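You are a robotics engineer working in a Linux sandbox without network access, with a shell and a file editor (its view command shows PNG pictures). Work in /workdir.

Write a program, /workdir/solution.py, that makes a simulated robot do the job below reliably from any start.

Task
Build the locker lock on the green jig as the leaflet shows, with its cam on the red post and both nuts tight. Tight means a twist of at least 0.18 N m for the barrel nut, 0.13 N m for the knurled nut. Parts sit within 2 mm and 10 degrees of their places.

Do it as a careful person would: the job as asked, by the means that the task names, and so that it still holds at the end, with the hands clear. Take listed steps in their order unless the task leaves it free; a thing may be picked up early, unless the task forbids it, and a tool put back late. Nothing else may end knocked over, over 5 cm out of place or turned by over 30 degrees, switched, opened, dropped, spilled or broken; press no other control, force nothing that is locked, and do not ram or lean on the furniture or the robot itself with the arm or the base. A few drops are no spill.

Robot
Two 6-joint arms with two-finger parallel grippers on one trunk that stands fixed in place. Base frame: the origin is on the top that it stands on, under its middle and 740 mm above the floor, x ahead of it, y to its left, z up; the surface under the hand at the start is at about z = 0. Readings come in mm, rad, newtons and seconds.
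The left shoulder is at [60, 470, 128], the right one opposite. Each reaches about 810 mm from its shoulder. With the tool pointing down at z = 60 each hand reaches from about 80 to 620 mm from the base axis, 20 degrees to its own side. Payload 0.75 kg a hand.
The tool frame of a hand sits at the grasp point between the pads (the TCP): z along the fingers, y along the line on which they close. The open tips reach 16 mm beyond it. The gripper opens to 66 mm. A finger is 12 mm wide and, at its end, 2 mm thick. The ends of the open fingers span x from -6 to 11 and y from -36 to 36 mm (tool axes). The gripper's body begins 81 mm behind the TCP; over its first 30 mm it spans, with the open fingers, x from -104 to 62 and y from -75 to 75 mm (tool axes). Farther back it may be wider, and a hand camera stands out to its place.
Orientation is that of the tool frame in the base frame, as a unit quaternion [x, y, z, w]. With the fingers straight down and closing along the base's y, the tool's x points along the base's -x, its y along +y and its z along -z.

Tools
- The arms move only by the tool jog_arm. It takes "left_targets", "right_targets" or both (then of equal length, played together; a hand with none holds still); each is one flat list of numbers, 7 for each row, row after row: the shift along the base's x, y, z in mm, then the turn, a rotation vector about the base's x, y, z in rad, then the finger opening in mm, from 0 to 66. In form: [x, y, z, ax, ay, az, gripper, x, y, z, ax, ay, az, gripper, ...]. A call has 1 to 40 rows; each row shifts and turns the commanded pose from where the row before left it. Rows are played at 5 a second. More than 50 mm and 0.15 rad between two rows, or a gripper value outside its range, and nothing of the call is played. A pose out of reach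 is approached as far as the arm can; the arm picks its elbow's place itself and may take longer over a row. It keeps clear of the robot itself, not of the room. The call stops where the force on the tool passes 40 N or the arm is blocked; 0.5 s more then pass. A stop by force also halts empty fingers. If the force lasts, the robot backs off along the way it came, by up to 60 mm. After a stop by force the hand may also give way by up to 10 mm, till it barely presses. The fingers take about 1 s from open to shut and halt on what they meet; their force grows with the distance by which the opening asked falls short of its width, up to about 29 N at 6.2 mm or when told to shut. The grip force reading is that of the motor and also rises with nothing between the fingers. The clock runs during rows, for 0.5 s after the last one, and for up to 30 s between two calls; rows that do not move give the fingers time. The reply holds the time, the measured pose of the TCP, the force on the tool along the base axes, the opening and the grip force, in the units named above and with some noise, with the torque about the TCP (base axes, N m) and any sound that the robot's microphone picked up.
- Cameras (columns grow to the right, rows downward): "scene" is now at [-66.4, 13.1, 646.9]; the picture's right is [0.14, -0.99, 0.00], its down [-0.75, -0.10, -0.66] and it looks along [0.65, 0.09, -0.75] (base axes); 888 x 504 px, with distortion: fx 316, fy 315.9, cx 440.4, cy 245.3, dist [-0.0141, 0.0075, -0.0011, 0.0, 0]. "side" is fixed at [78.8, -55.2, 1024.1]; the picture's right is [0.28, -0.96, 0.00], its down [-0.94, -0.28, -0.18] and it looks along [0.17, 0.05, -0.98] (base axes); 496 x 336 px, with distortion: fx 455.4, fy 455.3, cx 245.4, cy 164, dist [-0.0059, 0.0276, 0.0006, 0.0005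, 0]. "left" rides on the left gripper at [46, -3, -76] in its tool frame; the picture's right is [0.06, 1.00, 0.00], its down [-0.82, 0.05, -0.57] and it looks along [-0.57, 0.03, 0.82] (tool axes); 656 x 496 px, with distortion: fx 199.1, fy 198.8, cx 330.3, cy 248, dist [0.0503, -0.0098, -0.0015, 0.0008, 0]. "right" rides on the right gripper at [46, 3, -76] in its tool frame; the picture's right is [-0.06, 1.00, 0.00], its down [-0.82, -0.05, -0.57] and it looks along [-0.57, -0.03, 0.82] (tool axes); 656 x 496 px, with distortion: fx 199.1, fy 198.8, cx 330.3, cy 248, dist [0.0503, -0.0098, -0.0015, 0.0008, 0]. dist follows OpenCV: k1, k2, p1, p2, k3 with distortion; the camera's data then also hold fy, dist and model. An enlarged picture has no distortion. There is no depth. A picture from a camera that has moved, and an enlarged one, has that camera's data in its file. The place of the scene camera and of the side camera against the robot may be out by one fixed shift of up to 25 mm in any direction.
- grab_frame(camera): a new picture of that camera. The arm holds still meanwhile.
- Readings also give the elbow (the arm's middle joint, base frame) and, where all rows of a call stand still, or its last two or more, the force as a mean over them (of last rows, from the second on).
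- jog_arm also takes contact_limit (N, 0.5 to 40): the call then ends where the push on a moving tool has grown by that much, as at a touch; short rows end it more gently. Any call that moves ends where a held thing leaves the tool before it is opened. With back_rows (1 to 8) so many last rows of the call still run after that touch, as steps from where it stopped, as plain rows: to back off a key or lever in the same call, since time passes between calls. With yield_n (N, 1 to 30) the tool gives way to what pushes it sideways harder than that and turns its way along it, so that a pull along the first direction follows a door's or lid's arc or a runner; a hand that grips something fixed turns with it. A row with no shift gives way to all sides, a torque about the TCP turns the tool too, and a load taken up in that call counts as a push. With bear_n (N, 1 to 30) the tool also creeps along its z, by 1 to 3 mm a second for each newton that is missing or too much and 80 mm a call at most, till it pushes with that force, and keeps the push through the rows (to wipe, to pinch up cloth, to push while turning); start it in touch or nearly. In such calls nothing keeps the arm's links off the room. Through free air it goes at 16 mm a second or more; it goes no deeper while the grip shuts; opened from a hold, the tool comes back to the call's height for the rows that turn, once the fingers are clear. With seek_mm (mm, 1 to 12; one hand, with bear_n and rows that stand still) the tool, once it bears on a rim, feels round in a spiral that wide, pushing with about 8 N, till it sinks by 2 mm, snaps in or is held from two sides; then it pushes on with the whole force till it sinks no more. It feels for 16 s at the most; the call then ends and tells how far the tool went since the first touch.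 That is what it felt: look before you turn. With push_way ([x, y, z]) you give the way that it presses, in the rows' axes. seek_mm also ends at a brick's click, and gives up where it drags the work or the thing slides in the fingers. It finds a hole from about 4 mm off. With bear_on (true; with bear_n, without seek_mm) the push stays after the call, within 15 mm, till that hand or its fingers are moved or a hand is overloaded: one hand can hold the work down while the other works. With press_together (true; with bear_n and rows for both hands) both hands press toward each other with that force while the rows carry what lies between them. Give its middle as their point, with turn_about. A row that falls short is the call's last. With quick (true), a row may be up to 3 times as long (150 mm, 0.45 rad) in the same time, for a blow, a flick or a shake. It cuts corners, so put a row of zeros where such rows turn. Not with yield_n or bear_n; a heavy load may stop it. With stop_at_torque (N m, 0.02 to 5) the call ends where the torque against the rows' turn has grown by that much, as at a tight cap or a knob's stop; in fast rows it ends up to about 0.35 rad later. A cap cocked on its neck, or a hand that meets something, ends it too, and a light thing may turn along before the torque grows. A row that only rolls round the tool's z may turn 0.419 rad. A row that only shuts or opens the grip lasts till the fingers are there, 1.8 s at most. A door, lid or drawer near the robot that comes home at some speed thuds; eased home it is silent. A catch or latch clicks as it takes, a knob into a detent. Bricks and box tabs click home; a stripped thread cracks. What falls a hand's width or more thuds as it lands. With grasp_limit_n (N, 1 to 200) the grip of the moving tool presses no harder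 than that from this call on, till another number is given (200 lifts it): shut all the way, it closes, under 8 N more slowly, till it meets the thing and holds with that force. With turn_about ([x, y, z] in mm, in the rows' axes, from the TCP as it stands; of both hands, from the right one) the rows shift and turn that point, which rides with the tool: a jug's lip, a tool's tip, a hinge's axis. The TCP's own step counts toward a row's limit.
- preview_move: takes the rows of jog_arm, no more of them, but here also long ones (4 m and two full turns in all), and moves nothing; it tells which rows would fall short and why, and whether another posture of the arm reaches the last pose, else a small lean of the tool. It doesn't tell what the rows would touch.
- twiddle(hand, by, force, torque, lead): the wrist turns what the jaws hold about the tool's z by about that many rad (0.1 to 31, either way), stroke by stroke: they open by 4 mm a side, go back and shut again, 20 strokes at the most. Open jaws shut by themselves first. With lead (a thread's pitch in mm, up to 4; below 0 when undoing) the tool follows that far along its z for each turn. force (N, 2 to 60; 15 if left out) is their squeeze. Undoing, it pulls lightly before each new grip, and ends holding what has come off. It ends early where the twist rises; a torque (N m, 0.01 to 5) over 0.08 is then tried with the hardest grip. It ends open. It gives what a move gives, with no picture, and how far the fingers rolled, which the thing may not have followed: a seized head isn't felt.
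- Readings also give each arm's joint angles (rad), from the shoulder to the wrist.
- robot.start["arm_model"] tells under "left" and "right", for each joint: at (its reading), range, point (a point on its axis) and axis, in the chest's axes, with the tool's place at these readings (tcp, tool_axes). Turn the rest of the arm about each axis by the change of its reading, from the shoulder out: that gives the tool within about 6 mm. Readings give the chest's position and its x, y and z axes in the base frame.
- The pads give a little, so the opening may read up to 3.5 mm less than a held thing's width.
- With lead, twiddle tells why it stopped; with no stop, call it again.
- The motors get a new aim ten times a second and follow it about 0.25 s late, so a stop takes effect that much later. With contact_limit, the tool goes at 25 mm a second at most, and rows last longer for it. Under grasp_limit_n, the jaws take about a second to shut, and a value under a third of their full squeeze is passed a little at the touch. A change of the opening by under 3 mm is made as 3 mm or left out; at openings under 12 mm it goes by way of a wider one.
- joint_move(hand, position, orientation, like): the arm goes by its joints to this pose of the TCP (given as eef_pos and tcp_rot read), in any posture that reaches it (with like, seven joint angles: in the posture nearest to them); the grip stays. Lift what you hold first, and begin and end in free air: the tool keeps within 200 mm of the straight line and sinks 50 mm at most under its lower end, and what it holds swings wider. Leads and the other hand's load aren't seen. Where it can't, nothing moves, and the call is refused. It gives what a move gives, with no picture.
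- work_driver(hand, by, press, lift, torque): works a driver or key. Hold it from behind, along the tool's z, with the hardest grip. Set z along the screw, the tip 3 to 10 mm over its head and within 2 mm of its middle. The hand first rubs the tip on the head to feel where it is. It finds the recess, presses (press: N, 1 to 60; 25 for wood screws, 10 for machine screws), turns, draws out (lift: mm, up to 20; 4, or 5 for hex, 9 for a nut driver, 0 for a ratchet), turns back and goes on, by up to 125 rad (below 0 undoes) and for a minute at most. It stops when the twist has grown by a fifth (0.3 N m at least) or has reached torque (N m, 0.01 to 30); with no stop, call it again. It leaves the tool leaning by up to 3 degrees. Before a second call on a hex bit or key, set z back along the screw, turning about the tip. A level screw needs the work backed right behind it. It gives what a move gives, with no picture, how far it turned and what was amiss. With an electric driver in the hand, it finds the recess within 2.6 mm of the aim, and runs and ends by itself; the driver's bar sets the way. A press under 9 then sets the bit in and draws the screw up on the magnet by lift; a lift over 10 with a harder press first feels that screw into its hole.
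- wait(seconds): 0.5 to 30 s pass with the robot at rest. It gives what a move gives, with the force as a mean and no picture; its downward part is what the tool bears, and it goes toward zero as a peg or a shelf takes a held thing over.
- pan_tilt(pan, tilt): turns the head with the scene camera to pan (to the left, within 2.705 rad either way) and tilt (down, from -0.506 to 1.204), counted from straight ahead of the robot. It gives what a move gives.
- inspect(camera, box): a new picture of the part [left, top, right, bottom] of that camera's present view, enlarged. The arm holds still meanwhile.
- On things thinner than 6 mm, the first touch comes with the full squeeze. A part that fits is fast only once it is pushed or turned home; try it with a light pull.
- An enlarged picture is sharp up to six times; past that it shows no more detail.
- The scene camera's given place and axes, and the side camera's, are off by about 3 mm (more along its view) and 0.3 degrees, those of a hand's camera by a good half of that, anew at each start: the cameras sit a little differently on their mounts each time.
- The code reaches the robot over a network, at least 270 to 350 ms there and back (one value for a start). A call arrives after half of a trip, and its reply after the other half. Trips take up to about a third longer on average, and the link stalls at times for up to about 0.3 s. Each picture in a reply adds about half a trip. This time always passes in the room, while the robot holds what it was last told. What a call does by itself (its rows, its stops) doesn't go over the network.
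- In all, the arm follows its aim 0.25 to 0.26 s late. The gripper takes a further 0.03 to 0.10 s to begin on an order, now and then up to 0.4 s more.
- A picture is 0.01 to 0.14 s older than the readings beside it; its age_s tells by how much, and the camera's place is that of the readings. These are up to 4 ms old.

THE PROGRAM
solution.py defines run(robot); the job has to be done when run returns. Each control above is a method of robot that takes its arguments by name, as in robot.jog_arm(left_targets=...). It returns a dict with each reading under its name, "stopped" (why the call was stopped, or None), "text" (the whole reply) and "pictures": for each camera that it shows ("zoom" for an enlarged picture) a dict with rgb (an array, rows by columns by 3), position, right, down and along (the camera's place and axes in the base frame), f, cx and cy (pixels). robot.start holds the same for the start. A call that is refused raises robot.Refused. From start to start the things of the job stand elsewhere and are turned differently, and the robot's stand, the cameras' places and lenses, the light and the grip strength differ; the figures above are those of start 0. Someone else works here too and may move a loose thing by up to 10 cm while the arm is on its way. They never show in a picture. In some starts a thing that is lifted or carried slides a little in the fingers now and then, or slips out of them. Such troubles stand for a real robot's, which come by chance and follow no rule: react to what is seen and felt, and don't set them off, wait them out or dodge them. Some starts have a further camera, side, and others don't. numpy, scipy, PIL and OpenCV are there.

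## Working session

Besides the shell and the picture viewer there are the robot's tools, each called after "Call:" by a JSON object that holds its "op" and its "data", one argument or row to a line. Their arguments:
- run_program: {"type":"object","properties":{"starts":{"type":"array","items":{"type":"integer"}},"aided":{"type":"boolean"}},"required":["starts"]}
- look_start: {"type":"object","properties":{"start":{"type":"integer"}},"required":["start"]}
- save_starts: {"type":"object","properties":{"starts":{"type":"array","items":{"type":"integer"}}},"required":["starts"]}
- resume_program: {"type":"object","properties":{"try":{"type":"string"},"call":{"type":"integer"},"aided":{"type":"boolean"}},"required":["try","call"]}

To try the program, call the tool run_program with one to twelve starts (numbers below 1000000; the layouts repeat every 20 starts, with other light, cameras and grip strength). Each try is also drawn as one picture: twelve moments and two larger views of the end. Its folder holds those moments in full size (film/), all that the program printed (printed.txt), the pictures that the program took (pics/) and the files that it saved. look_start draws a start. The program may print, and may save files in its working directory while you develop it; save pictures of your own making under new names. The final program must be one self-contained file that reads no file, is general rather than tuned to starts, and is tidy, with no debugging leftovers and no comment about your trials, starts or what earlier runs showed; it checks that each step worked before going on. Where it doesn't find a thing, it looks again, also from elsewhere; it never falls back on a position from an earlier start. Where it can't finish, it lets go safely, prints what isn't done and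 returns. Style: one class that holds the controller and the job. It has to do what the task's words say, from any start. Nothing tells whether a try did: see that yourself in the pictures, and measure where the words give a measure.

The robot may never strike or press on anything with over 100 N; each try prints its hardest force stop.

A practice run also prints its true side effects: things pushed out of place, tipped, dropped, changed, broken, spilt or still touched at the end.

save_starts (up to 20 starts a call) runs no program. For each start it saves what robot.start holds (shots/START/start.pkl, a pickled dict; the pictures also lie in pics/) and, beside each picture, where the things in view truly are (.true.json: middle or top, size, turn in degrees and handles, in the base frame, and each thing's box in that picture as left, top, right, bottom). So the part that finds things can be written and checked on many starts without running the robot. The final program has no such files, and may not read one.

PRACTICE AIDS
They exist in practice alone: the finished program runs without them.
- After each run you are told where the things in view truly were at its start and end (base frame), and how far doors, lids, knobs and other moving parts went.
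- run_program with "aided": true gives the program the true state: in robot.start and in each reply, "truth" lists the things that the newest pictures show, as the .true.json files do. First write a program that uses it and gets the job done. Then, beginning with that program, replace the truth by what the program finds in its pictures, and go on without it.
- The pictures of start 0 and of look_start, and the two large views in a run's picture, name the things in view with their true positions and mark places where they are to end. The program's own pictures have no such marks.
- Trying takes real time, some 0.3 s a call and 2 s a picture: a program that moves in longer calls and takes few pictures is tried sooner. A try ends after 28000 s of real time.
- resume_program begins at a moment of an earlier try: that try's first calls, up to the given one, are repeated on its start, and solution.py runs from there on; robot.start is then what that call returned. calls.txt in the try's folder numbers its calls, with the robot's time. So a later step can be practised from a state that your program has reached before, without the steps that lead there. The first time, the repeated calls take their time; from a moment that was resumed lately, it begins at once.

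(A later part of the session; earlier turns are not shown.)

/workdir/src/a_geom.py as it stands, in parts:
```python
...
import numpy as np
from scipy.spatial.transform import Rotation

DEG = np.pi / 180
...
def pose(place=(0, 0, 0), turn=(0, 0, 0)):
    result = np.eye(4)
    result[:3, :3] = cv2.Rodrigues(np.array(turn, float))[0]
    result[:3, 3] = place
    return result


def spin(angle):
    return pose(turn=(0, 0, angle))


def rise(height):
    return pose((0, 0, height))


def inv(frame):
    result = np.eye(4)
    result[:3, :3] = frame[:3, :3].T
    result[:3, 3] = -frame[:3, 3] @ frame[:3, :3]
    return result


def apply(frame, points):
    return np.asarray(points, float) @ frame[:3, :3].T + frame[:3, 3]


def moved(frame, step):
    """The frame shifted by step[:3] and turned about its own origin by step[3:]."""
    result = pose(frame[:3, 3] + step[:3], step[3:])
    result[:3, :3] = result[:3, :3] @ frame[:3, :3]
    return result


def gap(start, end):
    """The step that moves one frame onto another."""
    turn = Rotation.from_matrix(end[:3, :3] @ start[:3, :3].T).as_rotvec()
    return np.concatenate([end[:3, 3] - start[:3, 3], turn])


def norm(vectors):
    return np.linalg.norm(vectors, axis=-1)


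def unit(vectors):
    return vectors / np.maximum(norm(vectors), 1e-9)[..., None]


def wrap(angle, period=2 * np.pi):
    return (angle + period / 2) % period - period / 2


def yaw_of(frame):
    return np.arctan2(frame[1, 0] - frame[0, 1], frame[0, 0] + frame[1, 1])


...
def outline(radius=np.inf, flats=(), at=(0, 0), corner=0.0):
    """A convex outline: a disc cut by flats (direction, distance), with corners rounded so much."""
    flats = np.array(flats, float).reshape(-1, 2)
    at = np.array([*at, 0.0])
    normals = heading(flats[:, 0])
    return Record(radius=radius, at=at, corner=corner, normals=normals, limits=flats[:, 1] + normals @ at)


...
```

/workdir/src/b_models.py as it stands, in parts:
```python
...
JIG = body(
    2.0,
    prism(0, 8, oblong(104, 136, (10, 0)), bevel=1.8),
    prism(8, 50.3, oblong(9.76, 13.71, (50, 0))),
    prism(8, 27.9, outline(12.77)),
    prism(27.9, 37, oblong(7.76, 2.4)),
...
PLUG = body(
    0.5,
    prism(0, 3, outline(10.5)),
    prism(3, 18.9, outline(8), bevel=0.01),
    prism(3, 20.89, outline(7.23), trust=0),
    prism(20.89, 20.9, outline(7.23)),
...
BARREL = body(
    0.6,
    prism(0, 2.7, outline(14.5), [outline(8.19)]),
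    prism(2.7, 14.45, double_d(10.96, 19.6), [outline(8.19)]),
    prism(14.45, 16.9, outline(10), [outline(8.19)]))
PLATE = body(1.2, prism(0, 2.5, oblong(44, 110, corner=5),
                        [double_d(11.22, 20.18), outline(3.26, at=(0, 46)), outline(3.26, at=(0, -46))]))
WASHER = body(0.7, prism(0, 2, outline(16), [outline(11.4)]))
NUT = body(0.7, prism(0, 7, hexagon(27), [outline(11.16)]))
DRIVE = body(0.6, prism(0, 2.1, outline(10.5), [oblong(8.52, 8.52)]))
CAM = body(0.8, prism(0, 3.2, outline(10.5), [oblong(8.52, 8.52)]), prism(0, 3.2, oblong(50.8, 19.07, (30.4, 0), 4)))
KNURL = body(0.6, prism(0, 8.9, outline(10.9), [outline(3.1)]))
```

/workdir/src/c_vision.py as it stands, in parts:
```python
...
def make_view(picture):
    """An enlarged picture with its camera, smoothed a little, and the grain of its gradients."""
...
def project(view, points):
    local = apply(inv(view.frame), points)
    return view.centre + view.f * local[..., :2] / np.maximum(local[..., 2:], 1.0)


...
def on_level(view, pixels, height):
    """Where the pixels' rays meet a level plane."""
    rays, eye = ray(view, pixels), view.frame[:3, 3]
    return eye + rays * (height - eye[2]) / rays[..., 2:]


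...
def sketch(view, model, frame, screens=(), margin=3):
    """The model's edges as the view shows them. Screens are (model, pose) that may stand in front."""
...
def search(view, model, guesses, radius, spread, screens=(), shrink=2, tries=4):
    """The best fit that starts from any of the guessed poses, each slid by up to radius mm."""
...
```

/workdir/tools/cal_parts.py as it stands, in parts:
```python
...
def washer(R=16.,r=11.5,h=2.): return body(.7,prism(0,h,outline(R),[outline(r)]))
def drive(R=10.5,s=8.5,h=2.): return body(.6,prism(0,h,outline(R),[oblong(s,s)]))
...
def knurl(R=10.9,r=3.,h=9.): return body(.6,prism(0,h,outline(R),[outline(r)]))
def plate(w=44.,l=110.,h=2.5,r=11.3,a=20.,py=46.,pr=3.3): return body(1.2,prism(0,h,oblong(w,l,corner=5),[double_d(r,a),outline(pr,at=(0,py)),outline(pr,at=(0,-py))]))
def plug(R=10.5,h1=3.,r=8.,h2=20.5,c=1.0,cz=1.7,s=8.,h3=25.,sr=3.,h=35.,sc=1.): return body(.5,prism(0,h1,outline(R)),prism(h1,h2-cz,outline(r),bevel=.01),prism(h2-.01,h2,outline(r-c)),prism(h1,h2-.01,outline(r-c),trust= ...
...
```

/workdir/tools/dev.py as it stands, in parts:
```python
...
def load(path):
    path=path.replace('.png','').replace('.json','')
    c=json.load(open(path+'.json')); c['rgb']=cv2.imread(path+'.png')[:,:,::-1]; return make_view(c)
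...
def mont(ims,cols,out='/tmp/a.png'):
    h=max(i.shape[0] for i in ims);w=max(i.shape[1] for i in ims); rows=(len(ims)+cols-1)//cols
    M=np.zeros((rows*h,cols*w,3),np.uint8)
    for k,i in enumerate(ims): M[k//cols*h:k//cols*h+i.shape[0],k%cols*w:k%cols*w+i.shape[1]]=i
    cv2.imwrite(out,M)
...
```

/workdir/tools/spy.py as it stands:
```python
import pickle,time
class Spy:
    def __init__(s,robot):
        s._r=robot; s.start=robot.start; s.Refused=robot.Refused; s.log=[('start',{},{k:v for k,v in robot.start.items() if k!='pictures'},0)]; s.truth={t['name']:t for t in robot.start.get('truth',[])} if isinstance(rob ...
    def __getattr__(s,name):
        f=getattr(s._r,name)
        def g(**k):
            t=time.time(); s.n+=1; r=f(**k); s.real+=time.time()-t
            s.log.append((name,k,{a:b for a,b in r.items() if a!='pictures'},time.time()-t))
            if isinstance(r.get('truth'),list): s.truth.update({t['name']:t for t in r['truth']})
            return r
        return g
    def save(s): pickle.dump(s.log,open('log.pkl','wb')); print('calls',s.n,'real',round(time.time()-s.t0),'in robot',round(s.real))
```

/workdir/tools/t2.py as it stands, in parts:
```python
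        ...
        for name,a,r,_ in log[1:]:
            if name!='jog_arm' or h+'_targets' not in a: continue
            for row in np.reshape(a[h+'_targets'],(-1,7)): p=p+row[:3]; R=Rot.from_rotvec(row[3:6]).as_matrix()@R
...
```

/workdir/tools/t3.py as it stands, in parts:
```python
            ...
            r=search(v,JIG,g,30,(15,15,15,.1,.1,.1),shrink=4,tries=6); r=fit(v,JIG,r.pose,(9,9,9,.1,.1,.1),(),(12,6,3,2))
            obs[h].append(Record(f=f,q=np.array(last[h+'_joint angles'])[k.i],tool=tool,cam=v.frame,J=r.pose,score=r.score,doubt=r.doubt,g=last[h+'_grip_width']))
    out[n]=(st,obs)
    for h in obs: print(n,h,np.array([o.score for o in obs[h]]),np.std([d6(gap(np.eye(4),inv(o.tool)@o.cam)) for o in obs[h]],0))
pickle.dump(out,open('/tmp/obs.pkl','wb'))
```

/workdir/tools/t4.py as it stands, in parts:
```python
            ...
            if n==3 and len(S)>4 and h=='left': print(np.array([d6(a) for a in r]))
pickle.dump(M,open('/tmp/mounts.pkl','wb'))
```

```bash
cd /workdir/tools
cat > t5.py <<'E'
from dev import *
out=pickle.load(open('/tmp/obs.pkl','rb')); M=pickle.load(open('/tmp/mounts.pkl','rb')); ims=[]
for n,h in ((1,'right'),(3,'left'),(9,'left')):
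    m,m0=M[n,h]
    for i in (11,1,3):
        o=out[n][1][h][i]; v=load(o.f); v.frame=m
        im=(255*(np.clip(v.image,0,255)[:,:,::-1]/255)**.5).astype(np.uint8).copy()
        for s in(-1,1):
            for P in ((9.84,0.02,15.59),(-.83,.42,17.55),(3.55,1.8,-2.1)):
                p=project(v,np.array([P[0],s*(o.g/2+P[1]),P[2]])); cv2.circle(im,tuple(int(a) for a in np.round(p*16)),40,(0,0,255),1,cv2.LINE_AA,4)
        cv2.putText(im,f'{n} {h} {o.g}',(5,15),0,.6,(0,255,255)); ims.append(im)
mont(ims,3)
E
python t5.py
```

```text
(no output)
```

View /tmp/a.png

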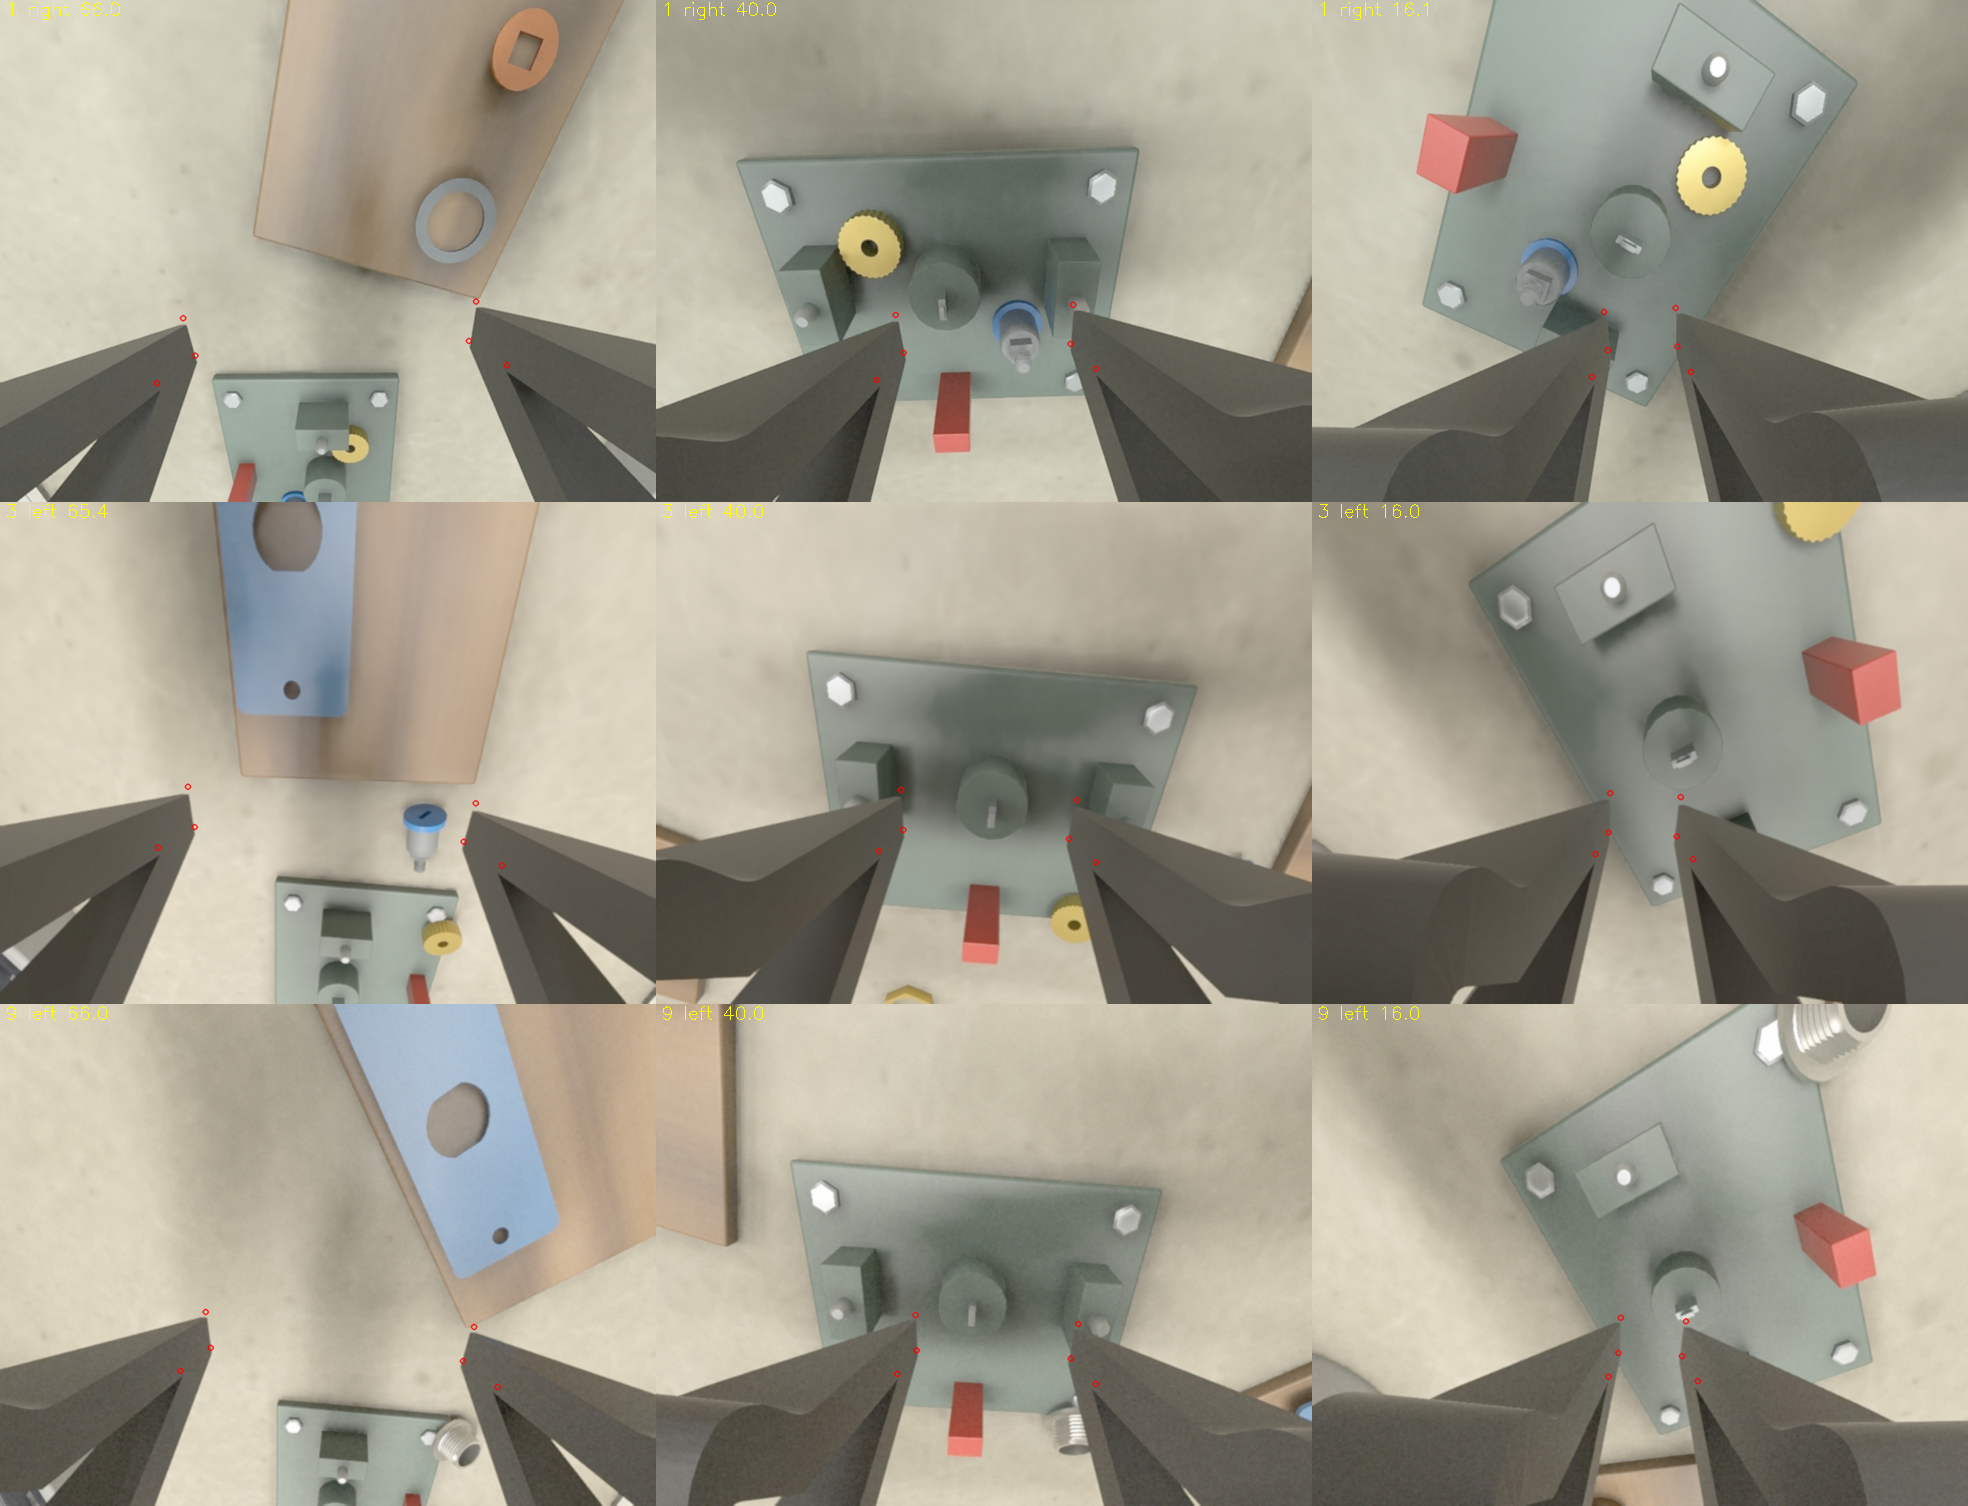

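```bash
cd /workdir/tools; cat > t5.py <<'E'
from dev import *
out=pickle.load(open('/tmp/obs.pkl','rb'))
for n in out:
  for h in('left','right'):
    O=out[n][1][h]; A=np.vstack([np.hstack([o.tool[:3,:3],np.eye(3)]) for o in O]); b=np.concatenate([o.cam[:3,3]-o.tool[:3,3] for o in O]); x=np.linalg.lstsq(np.vstack([A,[0,0,0,0,0,1]]),np.r_[b,0],rcond=None)[0]
    print(n,h,x,(b-A@x).reshape(-1,3).std(0), Rotation.from_matrix([(inv(o.tool)@o.cam)[:3,:3] for o in O]).mean().as_rotvec()*1000)
    if n==3 and h=='left': print(np.array([o.cam[:3,3]-apply(o.tool,[46.3,-3.1,-76.1]) for o in O]).T)
for h in('left','right'):
  L=[]
  for n in range(20):
    s=pickle.load(open(f'../shots/{n}/start.pkl','rb')); T=pose(s[h+'_eef_pos'],Rotation.from_quat(s[h+'_tcp_rot']).as_rotvec()); m=inv(T)@make_view(s['pictures'][h]).frame
    L.append(np.r_[m[:3,3],Rotation.from_matrix(m[:3,:3]).as_rotvec()*1000,T[:3,3]-s['arm_model'][h]['tcp']-[0,0,128]])
  print(h,np.mean(L,0),np.std(L,0))
E
python t5.py
```

```text
1 left [ 46.42  -2.7  -75.73   0.52  -0.69  -0.16] [0.18 0.21 0.17] [-489.74 -461.41 1460.23]
1 right [ 46.57   2.74 -76.45   0.16   0.34   0.04] [0.13 0.2  0.2 ] [-469.82 -497.61 1575.42]
3 left [ 46.43  -2.88 -75.83   0.57  -0.44  -0.15] [0.19 0.27 0.16] [-490.68 -461.51 1460.18]
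[[ 0.36  0.31  0.56  0.51  0.7   0.62  0.33  0.86  0.49  0.46  0.52  0.8 ]
 [ 0.25  0.14 -0.24 -0.13 -1.07 -0.11 -0.63 -0.42 -0.51 -0.1  -0.59 -0.29]
 [-0.43 -0.64 -0.66 -0.33 -0.12 -0.28 -0.44 -0.43 -0.65 -0.45 -0.53 -0.26]]
3 right [ 46.4    2.78 -76.14   0.08   0.12   0.24] [0.19 0.14 0.19] [-468.82 -498.4  1574.57]
4 left [ 46.44  -2.77 -75.98   0.48   0.27  -0.1 ] [0.17 0.16 0.17] [-489.98 -461.56 1458.87]
4 right [ 46.58   2.84 -76.41  -0.13   0.14   0.02] [0.19 0.19 0.12] [-469.18 -497.89 1574.2 ]
9 left [ 46.47  -2.74 -75.78   0.41  -0.68  -0.14] [0.16 0.17 0.22] [-490.51 -461.32 1459.76]
9 right [ 46.38   2.76 -76.55   0.02   0.18  -0.1 ] [0.18 0.13 0.13] [-470.28 -497.63 1574.42]
left [  46.51   -2.95  -75.71 -490.46 -461.52 1459.62    0.      0.07   -0.  ] [0.52 0.49 0.18 1.18 1.05 1.13 0.1  0.16 0.12]
right [  46.47    2.86  -76.3  -468.91 -498.73 1574.32    0.04    0.05    0.02] [0.17 0.23 0.13 1.16 1.14 1.03 0.12 0.14 0.09]
```

```bash
cd /workdir; ls runs/008_start4/film; python -c "
import cv2; print(cv2.imread('runs/008_start4/film.png').shape)"
```

```text
00_0s.png
01_5s.png
02_18s.png
03_24s.png
04_37s.png
05_49s.png
06_64s.png
07_76s.png
08_89s.png
09_95s.png
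10_108s.png
11_117s.png
(1000, 1280, 3)
```

View /workdir/runs/008_start4/film.png

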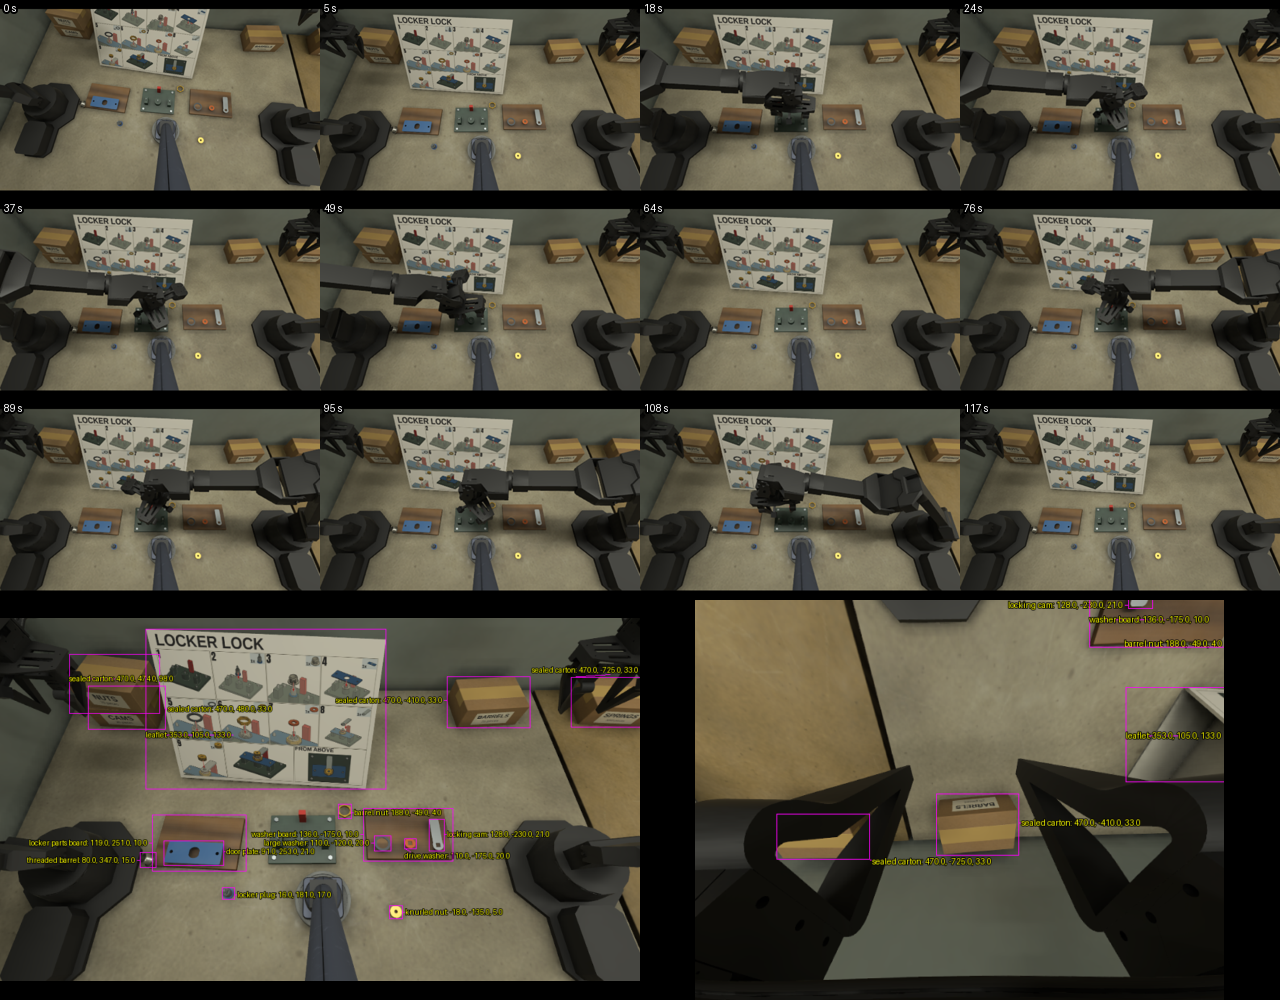

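```bash
cd /workdir; cat >> src/b_models.py <<'E'
def part(name, model, **facts):
    return Record(name=name, model=model, **facts)


# In the leaflet's order. period: the turn after which it looks the same (0 if round); seat: the
# height of its underside in the lock; steps: the heights at which it can catch on the way there;
# width, pinch, reach: how wide it is gripped, at which of its points, and with which of the tool's;
# jaws: the turn of the jaws against it; tint: see tints().
PARTS = (
    part("plug", PLUG, period=90 * DEG, seat=27.9, steps=(39,), width=16, pinch=(0, 0, 12), reach=(3.3, 0, 11),
         jaws=None, tint=(-0.4, 0.47)),
    part("barrel", BARREL, period=180 * DEG, seat=30.9, steps=(49,), width=19.6, pinch=(0, 0, 10),
         reach=(3.3, 0, 11), jaws=0, tint=None),
    part("door plate", PLATE, period=180 * DEG, seat=33.6, steps=(47.8, 43), width=44, pinch=(0, 0, 1.2),
         reach=(3.3, 0, 12.5), jaws=90 * DEG, tint=(-0.44, 0.49)),
    part("large washer", WASHER, period=0, seat=36.1, steps=(47.8,), width=32, pinch=(0, 0, 1), reach=(3.3, 0, 13),
         jaws=None, tint=(-0.04, 0.15)),
    part("barrel nut", NUT, period=60 * DEG, seat=38.1, steps=(47.8,), width=27, pinch=(0, 0, 4), reach=(0, 0, 13.5),
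         jaws=30 * DEG, tint=(0.14, -0.5)),
    part("drive washer", DRIVE, period=90 * DEG, seat=48.7, steps=(53.6,), width=21, pinch=(0, 0, 1),
         reach=(3.3, 0, 13), jaws=None, tint=(0.48, -0.29)),
    part("cam", CAM, period=360 * DEG, seat=50.7, steps=(53.6,), width=19.1, pinch=(14, 0, 1.6),
         reach=(3.3, 0, 12.5), jaws=0, tint=(-0.08, 0.17)),
    part("knurled nut", KNURL, period=0, seat=53.8, steps=(63.1,), width=21.8, pinch=(0, 0, 5), reach=(0, 0, 12.5),
         jaws=None, tint=(0.14, -0.6)))


def finger(side):
    """One finger of a shut gripper as a convex solid in the tool frame."""
    planes = np.array([[0, -1, -0.08, 0, 0, 16], [0, 1, 0.55, 0, 1.2, 16], [0.18, 0, 1, 3.3, 0, 15.8],
                       [1, 0, 0.33, 8.6, 0, 14.8], [-1, 0, 0.17, -2, 0, 16.7]]) * np.tile([1, side, 1], 2)
    normals = unit(planes[:, :3])
    solid = Record(shape=outline(), holes=(), bevel=0, normals=normals, limits=(normals * planes[:, 3:]).sum(1))
    return Record(prisms=[solid], halo=0.7)


FINGERS = {side: finger(side) for side in (-1, 1)}
DOWN = pose(turn=(0, np.pi, 0))


E
cat > src/d_arm.py <<'E'
# ---------------------------------------------------------------- arms

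JOINTS = [0, 1, 3, 4, 5, 6]
WAIST, SHOULDER, ELBOW, FOREARM, WRIST, ROLL = range(6)
PLAY = np.array([2.5, 15, 6, 5, 7, 5]) / 1000


def make_chain(start, hand):
    """The arm's joints as the robot describes them."""
    model, chest = start["arm_model"][hand], np.array(start["chest position"])
    turn = Rotation.from_matrix(np.transpose(model["tool_axes"])).as_rotvec()
    return Record(zero=np.array(model["at"])[JOINTS], limits=np.array(model["range"])[JOINTS],
                  points=np.array(model["point"])[JOINTS] + chest, axes=unit(np.array(model["axis"])[JOINTS]),
                  tool=pose(model["tcp"] + chest, turn))


def forward(chain, joints, tip=np.eye(4)):
    """The pose of a frame that rides with the tool, and how fast each joint moves it."""
    frame, points, axes = np.eye(4), [], []
    for point, axis, angle in zip(chain.points, chain.axes, joints - chain.zero):
        points.append(apply(frame, point))
        axes.append(frame[:3, :3] @ axis)
        turn = pose(turn=axis * angle)
        turn[:3, 3] = point - turn[:3, :3] @ point
        frame = frame @ turn
    frame = frame @ chain.tool @ tip
    return frame, np.hstack([np.cross(axes, frame[:3, 3] - points), axes]).T


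def inverse(chain, target, joints):
    """The joint angles near the given ones that put the tool at the target, or as near as they can."""
    for _ in range(25):
        frame, rates = forward(chain, joints)
        step = np.linalg.lstsq(rates, gap(frame, target), rcond=1e-5)[0]
        joints = joints + step / max(1, np.abs(step).max() / 0.4)
        if np.abs(step).max() < 1e-4:
            break
    return joints


E
cat > src/e_class.py <<'E'
# ---------------------------------------------------------------- the job

class Trouble(Exception):
    """A step did not go as it should."""


class LockBuilder:
    """Controls both arms and builds the lock. Poses are in the jig's frame unless said otherwise."""

    CRUISE = 115

    def __init__(self, robot):
        self.robot = robot
        self.cameras = dict(robot.start["pictures"])
        self.scene_base = np.eye(4)
        self.arms = [self.make_arm(hand) for hand in ("left", "right")]
        self.lying, self.fitted, self.scenery = {}, [], []
        self.read(robot.start)
        for arm in self.arms:
            arm.aim = arm.joints
            arm.mount = arm.given_mount = inv(arm.reading) @ make_view(self.cameras[arm.hand]).frame

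    def make_arm(self, hand):
        return Record(hand=hand, side=1 if hand == "left" else -1, chain=make_chain(self.robot.start, hand),
                      base=np.eye(4), offsets=np.zeros(6), leads=np.array([-PLAY, PLAY]), opening=66.0,
                      sightings=[], part=None, grip=np.eye(4))

    # ------------------------------------------------------------ moving

    def read(self, reply):
        for arm in self.arms:
            turn = Rotation.from_quat(reply[arm.hand + "_tcp_rot"]).as_rotvec()
            arm.reading = pose(reply[arm.hand + "_eef_pos"], turn)
            joints = np.array(reply[arm.hand + "_joint angles"])[JOINTS]
            frame, rates = forward(arm.chain, joints)
            arm.joints = joints + np.linalg.pinv(rates[:3]) @ gap(frame, arm.reading)[:3]
            arm.width = reply[arm.hand + "_grip_width"]
        return reply

    def tool(self, arm, joints=None):
        """Where the tool truly is at the present readings, or at the given ones."""
        return arm.base @ forward(arm.chain, (arm.joints if joints is None else joints) + arm.offsets)[0]

    def rates(self, arm, tip):
        rates = forward(arm.chain, arm.joints + arm.offsets, tip)[1]
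        return np.kron(np.eye(2), arm.base[:3, :3]) @ rates

    def solve(self, arm, target):
        """The readings at which the tool truly is at the target, or None if it is out of reach."""
        chain, target = arm.chain, inv(arm.base) @ target
        before, after = chain.tool[:3, 3] - chain.points[WAIST], target[:3, 3] - chain.points[WAIST]
        swing = np.arctan2(np.cross(before, after) @ chain.axes[WAIST], before[:2] @ after[:2])
        joints = np.array([chain.zero[WAIST] + swing, 0.3, 1.6, 0, 1.2, 0])
        joints[ROLL] = arm.side * yaw_of(inv(target) @ forward(chain, joints)[0])
        joints = inverse(chain, target, joints)
        missed = norm(gap(forward(chain, joints)[0], target))
        joints = wrap(joints - arm.offsets)
        inside = (joints > chain.limits[:, 0] + 0.06) & (joints < chain.limits[:, 1] - 0.06)
        return joints if missed < 0.01 and inside.all() and joints[ELBOW] > 0.3 and joints[WRIST] > 0.2 else None

    def play(self, arm, aims, **options):
        """Sends the arm through these commanded joint angles, one a row."""
        while len(aims):
            frames = [forward(arm.chain, aim)[0] for aim in (arm.aim, *aims[:40])]
            rows = [float(value) for pair in zip(frames, frames[1:]) for value in (*gap(*pair), arm.opening)]
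            reply = self.read(self.robot.jog_arm(**{arm.hand + "_targets": rows}, **options))
            arm.aim, aims = aims[:40][-1], aims[40:]
            if reply["stopped"] or np.abs(arm.aim - arm.joints).max() > 0.15 or "out of reach" in reply["text"]:
                dbg('STOP', reply["stopped"], said(reply), (arm.aim - arm.joints) * 1000)  #D
                arm.aim = arm.joints
                raise Trouble(f"the {arm.hand} arm stopped short ({reply['stopped']})")

    def reset_aim(self, arm):
        """Gives the arm, in free air, a command that is known: the pose that it has."""
        self.read(self.robot.joint_move(hand=arm.hand, position=arm.reading[:3, 3].tolist(),
                                        orientation=Rotation.from_matrix(arm.reading[:3, :3]).as_quat().tolist(),
                                        like=np.insert(aim := arm.joints, 2, 0).tolist()))
        arm.aim, arm.leads = aim, np.array([-PLAY, PLAY])

    def lead(self, arm, change):
        """How far the command must run ahead of each joint to move it that way, or to let it rest."""
        return np.where(change > 0, arm.leads[1], np.where(change < 0, arm.leads[0], arm.leads.mean(0)))

    def learn(self, arm, change, goal, gain):
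        """Corrects the leads by how far the joints that were to move have stayed from their goal."""
        short = np.clip(goal - arm.joints, -PLAY, PLAY) * gain
        for row, way in enumerate((-1, 1)):
            arm.leads[row] += np.where(change * way > 0, short, np.where(change * way < 0, short / 3, 0))
        middle = np.clip(arm.leads.mean(0), -0.025, 0.025)
        half = np.clip((arm.leads[1] - arm.leads[0]) / 2, 0.3 * PLAY, 1.3 * PLAY + 0.006)
        arm.leads = np.array([middle - half, middle + half])

    def line(self, arm, start, end, pace):
        """Joint angles along the straight line between two postures, at most pace mm apart."""
        first, last = forward(arm.chain, start)[0], forward(arm.chain, end)[0]
        count = int(max(norm(gap(first, last)[:3]) / pace, np.abs(end - start)[[WAIST, FOREARM, ROLL]].sum() / 0.12,
                        norm(first[:3, 2] - last[:3, 2]) / 0.06)) + 1
        path = []
        for share in np.arange(1, count + 1) / count:
            joints = start + share * (end - start)
            frame = forward(arm.chain, joints)[0]
            frame[:3, 3] = first[:3, 3] + share * (last - first)[:3, 3]
            path.append(inverse(arm.chain, frame, joints))
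        return path

    def glide(self, arm, *goals, pace=30, **options):
        """Moves along straight lines through the postures."""
        path = [arm.joints]
        for goal in goals:
            if goal is None:
                raise Trouble(f"a pose is out of the {arm.hand} arm's reach")
            path += self.line(arm, path[-1], goal, pace)
        aims, lead = [], arm.aim - arm.joints
        for before, joints in zip(path, path[1:]):
            change = np.where(np.abs(joints - before) > 2e-4, joints - before, 0)
            lead = lead + np.clip(self.lead(arm, change) - lead, -0.012, 0.012)
            aims.append(joints + lead)
        self.play(arm, aims + [path[-1] + self.lead(arm, change)] * 2, **options)
        self.learn(arm, change, path[-1], 0.4)
        dbg('  glide', len(aims), d6(gap(self.tool(arm, path[-1]), self.tool(arm))), (arm.leads * 1000).round().ravel())  #D

    def correction(self, arm, target, tip, slack):
        """The change of as few joints as will do that brings the tip frame to the target."""
        error, rates = gap(self.tool(arm) @ tip, target), self.rates(arm, tip)
        change = np.linalg.solve(rates, error)
        rest = [joint for joint in (ELBOW, FOREARM) if abs(change[joint]) < 0.016]
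        used = [WAIST, SHOULDER, WRIST, ROLL]
        change[used] += np.linalg.solve(rates[[0, 1, 2, 5]][:, used], rates[[0, 1, 2, 5]][:, rest] @ change[rest])
        change[rest] = 0
        if abs(change[SHOULDER] * rates[2, SHOULDER]) < 0.5:
            used.remove(SHOULDER)
            change[used] += np.linalg.solve(rates[[0, 1, 5]][:, used], rates[[0, 1, 5], SHOULDER] * change[SHOULDER])
            change[SHOULDER] = 0
        effects = np.abs(change) * np.maximum(norm(rates[:3].T), 25)
        return np.where(effects > slack, change, 0)

    def steer(self, arm, target, tip=np.eye(4), slack=0.3, tries=10):
        """Nudges the joints till the tip frame, which rides with the tool, is at the target."""
        for _ in range(tries):
            change = self.correction(arm, target, tip, slack)
            goal = arm.joints + change
            self.play(arm, [goal + self.lead(arm, change)] * 2)
            self.learn(arm, change, goal, 0.6)
            dbg('  steer', (change * 1000).round(1), ((arm.joints - goal) * 1000).round(1), d6(gap(target, self.tool(arm) @ tip)))  #D
            if not change.any():
                break

    def set_jaws(self, arm, opening, **options):
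        arm.opening = float(np.clip(opening, 0, 66))
        self.play(arm, [arm.aim] * 3, **options)

    # ------------------------------------------------------------ seeing

    def enlarge(self, camera, frame, point, zoom):
        """An enlarged picture about the point, from a camera that stands at the frame."""
        data = self.cameras[camera]
        size = np.array(data["rgb"].shape[1::-1])
        pixel = project(Record(frame=frame, f=data["f"], centre=np.array([data["cx"], data["cy"]])), point)
        half = size / zoom / 2
        pixel = np.clip(pixel, half, size - half)
        reply = self.robot.inspect(camera=camera, box=[*map(float, pixel - half), *map(float, pixel + half)])
        return make_view(reply["pictures"]["zoom"])

    def scene_view(self, point, zoom):
        view = self.enlarge("scene", self.scene_base @ make_view(self.cameras["scene"]).frame, point, zoom)
        view.frame = self.scene_base @ view.frame
        return view

    def hand_view(self, arm, point, zoom):
        frame = self.tool(arm) @ arm.mount
        view = self.enlarge(arm.hand, frame, point, zoom)
        view.frame = frame
        return view

    def fingers(self, arm):
        return [(FINGERS[side], self.tool(arm) @ pose((0, side * arm.width / 2, 0))) for side in (-1, 1)]

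    def turn_head(self, pan, tilt):
        self.read(self.robot.pan_tilt(pan=pan, tilt=tilt))
        self.cameras["scene"] = self.robot.grab_frame(camera="scene")["pictures"]["scene"]

    def find_jig(self):
        view = self.scene_view((220, 0, 0), 1.33)
        L = np.log(view.image + 6); L -= np.median(L[200:, 200:700].reshape(-1, 3), 0); red = cv2.GaussianBlur(L[..., 0] - L[..., 1], (0, 0), 2.5)
        post = on_level(view, cv2.minMaxLoc(red)[3], 30)
        view = self.scene_view(post - [45, 0, 10], 5)
        found = search(view, JIG, [pose(post) @ spin(a * DEG) @ pose((-50, 0, -30)) for a in range(-30, 31, 6)], 25,
                       (20, 20, 20, 1e-4, 1e-4, 0.1), shrink=4)
        dbg('jig', show(found.pose), found.score)  #D
        self.scene_base = inv(found.pose)
        for arm in self.arms:
            arm.base = rise(found.pose[2, 3]) @ self.scene_base

    def sight_jig(self, arm, radius):
        view = self.hand_view(arm, (5, 0, 10), 2)
        found = search(view, JIG, [spin(a * DEG) for a in (-8, -4, 0, 4, 8)], radius, (15, 15, 15, 0.1, 0.1, 0.1),
                       self.fingers(arm), shrink=4)
        found = fit(view, JIG, found.pose, (9, 9, 9, 0.1, 0.1, 0.1), self.fingers(arm), (12, 6, 3, 2))
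        dbg('sight', arm.hand, show(found.pose), found.score)  #D
        if found.score > 0.35:
            arm.sightings.append((arm.joints, inv(view.frame) @ found.pose))
            self.adjust(arm)

    def adjust(self, arm):
        """Finds the joints' offsets, the camera's mount and the arm's base from its sightings of the jig."""
        doubts = np.array([1e-5, 0.004, 0.004, 0.05, 0.05, 0.05, 2.5, 2.5, 2.5, 0.002, 0.002, 0.002])

        def misfit(values):
            arm.offsets, arm.mount = values[:6], moved(arm.given_mount, values[6:12])
            arm.base = pose((*values[12:14], 0), (0, 0, values[14]))
            errors = [gap(np.eye(4), self.tool(arm, joints) @ arm.mount @ seen) for joints, seen in arm.sightings]
            return np.r_[(errors / np.repeat([0.2, 0.003], 3)).ravel(), values[:12] / doubts]

        misfit(least_squares(misfit, np.r_[np.zeros(12), arm.base[:2, 3], yaw_of(arm.base)], method="lm").x)

    def calibrate(self, arm):
        side = arm.side
        for place, lean, turn in (((0, 70 * side, 125), 0, 0), ((0, 0, 110), 0.35, 0), ((0, 0, 85), 0, 0),
                                  ((0, 0, 85), 0, -1.4 * side), ((0, 0, 90), 0, -2.6 * side)):
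            self.glide(arm, self.solve(arm, pose(place, (0, lean, 0)) @ spin(turn) @ DOWN))
            self.play(arm, [arm.joints + arm.leads.mean(0)] * 2)
            self.sight_jig(arm, 40)
        dbg('calibrated', arm.hand, arm.offsets * 1000, d6(gap(arm.given_mount, arm.mount)), show(arm.base))  #D

    def park(self, arm):
        self.glide(arm, self.solve(arm, arm.base @ pose((290, 460 * arm.side, 210)) @ DOWN))

E
cat > tools/debug.py <<'E'
import time,pickle
_log=open('debug.txt','w'); _n=[0]
np.set_printoptions(suppress=True,linewidth=250,precision=2)
def dbg(*a):
    print(f'[{SPY[0].n if SPY else 0}]',*[f'{x:.2f}' if isinstance(x,(float,np.floating)) else x for x in a],file=_log,flush=True)
SPY=[]
def show(T): return f"{T[:3,3].round(2)} yaw {yaw_of(T)/DEG:.1f} lean {(T[:2,2]/DEG).round(1)}"
def d6(g): return np.r_[g[:3],g[3:]/DEG].round(2)
def said(r): return ' | '.join(l for l in r['text'].split('\n') if not l.startswith(('left_','right_','clock','chest','head pan','left joints','right joints','truth')))[:600]
def snap(name,view,items,screens=()):
    im=(255*(np.clip(view.image,0,255)[:,:,::-1]/255)**.7).astype(np.uint8).copy()
    for (m,T),col in zip(items,[(0,255,0),(255,0,255),(0,255,255),(255,255,0),(0,0,255)]*5):
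        for p in sketch(view,m,T,[s for s in screens if s[0] is not m]).pixels: cv2.circle(im,tuple(int(a) for a in np.round(p*16)),12,col,-1,cv2.LINE_AA,4)
    cv2.imwrite(f'o{SPY[0].n:04d}_{name.replace(" ","_")}.jpg',im)
class Spy:
    def __init__(s,robot):
        s._r=robot; s.start=robot.start; s.Refused=robot.Refused; s.log=[('start',{},{k:v for k,v in robot.start.items() if k!='pictures'},0)]; s.truth={t['name']:t for t in robot.start.get('truth') or []}; s.n=0; s.t0=time.time(); s.real=0; SPY.append(s); s.last=robot.start
    def __getattr__(s,name):
        f=getattr(s._r,name)
        def g(**k):
            t=time.time(); s.n+=1; r=f(**k); s.real+=time.time()-t
            s.log.append((name,k,{a:b for a,b in r.items() if a!='pictures'},time.time()-t))
            if 'clock' in r: s.last=r
            if isinstance(r.get('truth'),list): s.truth.update({t['name']:t for t in r['truth']})
            return r
        return g
    def save(s): pickle.dump(s.log,open('log.pkl','wb')); dbg('calls',s.n,'real',round(time.time()-s.t0),'in robot',round(s.real))
E
cat > tools/build.py <<'E'
"""build.py [experiment.py]  -> debug build ; build.py final -> clean build"""
import sys,glob,re
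src=''.join(open(f).read() for f in sorted(glob.glob('/workdir/src/*.py')))
if sys.argv[1:2]==['final']:
    out=''.join(l for l in src.splitlines(True) if not l.rstrip().endswith('#D'))
else:
    out=src+'\n\n'+open('/workdir/tools/debug.py').read()+'\n'+(open(sys.argv[1]).read() if sys.argv[1:] else 'def job(robot): LockBuilder(robot).run()\n')+'''
def run(robot):
    robot=Spy(robot)
    try: job(robot)
    except BaseException:
        import traceback; dbg(traceback.format_exc()); print(traceback.format_exc()[-500:])
    finally: robot.save()
'''
compile(out,'solution.py','exec'); open('/workdir/solution.py','w').write(out); print(len(out.splitlines()),'lines')
E
sed -i 's/^from scipy.spatial.transform import Rotation/from scipy.optimize import least_squares\nfrom scipy.spatial.transform import Rotation/' src/a_geom.py
mkdir -p exp; cat > exp/e1.py <<'E'
def job(robot):
    b=LockBuilder(robot)
    for a in b.arms:
        q=a.joints; b.reset_aim(a); dbg(said(robot.last),(a.joints-q)*1000,robot.last['clock']); b.park(a)
    b.turn_head(0,1.1); b.find_jig()
    for a in b.arms[::-1]:
        b.calibrate(a)
        rng=np.random.default_rng(0)
        for i in range(4):
            T=pose((*rng.normal(0,2,2),85-3*i))@spin(rng.normal(0,.05))@DOWN
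            if i==0: b.glide(a,b.solve(a,rise(20)@T)); b.glide(a,b.solve(a,T),pace=5)
            dbg('target'); b.steer(a,T,slack=.2)
        if a.side<0: b.park(a)
    pickle.dump((robot.n,{k:v for k,v in vars(b).items() if k!='robot'}),open('state.pkl','wb'))
    # portrait of the left gripper from the right hand's camera
    L,R=b.arms; out=[]
    b.glide(L,b.solve(L,pose((-40,60,130))@DOWN))
    b.glide(R,b.solve(R,pose((-40,-120,130),(.75,0,0))@spin(np.pi/2)@DOWN))
    for t in (0,-np.pi/2):
        b.glide(L,b.solve(L,pose((-40,120,130))@spin(t)@DOWN))
        for P,z in (((-20,0,-80),2.6),((0,0,-20),6)):
            v=b.hand_view(R,apply(b.tool(L),P),z); v.frame=inv(b.tool(L))@v.frame; out.append(v)
    pickle.dump(out,open('views.pkl','wb'))
E
python tools/build.py exp/e1.py
```

```text
816 lines
```

Call:
{"op": "run_program", "data": {
  "starts": [16],
  "aided": true
}}

```text
start 16: the program ran to its end; ended at 195 s after 124 calls; force stops 0; side effects: none; picture: runs/009_start16/film.png
truly, at the start (base frame, mm): locker plug middle [349.0, 94.0, 17.0], turned 71.0 degrees; threaded barrel middle [368.0, -171.0, 9.0], turned -136.0 degrees; door plate middle [126.0, 157.0, 21.0], turned -78.0 degrees; large washer middle [218.0, -140.0, 20.0], turned -86.0 degrees; drive washer middle [222.0, -195.0, 20.0], turned -86.0 degrees; locking cam middle [244.0, -249.0, 21.0], turned -86.0 degrees; barrel nut middle [151.0, -152.0, 4.0], turned 40.0 degrees; knurled nut middle [357.0, -246.0, 5.0], turned -51.0 degrees; leaflet middle [525.0, -75.0, 133.0], turned -88.0 degrees; washer board middle [248.0, -193.0, 10.0], turned -86.0 degrees; locker parts board middle [154.0, 163.0, 10.0], turned -78.0 degrees; sealed carton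 middle [570.0, 424.0, 98.0], turned -99.0 degrees
truly, at the end (base frame, mm): locker plug middle [349.0, 94.0, 17.0], turned 71.0 degrees; threaded barrel middle [368.0, -171.0, 9.0], turned -136.0 degrees; door plate middle [126.0, 157.0, 21.0], turned -78.0 degrees; large washer middle [218.0, -140.0, 20.0], turned -86.0 degrees; drive washer middle [222.0, -195.0, 20.0], turned -86.0 degrees; locking cam middle [244.0, -249.0, 21.0], turned -86.0 degrees; barrel nut middle [151.0, -152.0, 4.0], turned 40.0 degrees; knurled nut middle [357.0, -246.0, 5.0], turned -51.0 degrees; locker parts board middle [154.0, 163.0, 10.0], turned -78.0 degrees; washer board middle [248.0, -193.0, 10.0], turned -86.0 degrees; leaflet middle [525.0, -75.0, 133.0], turned -88.0 degrees
```

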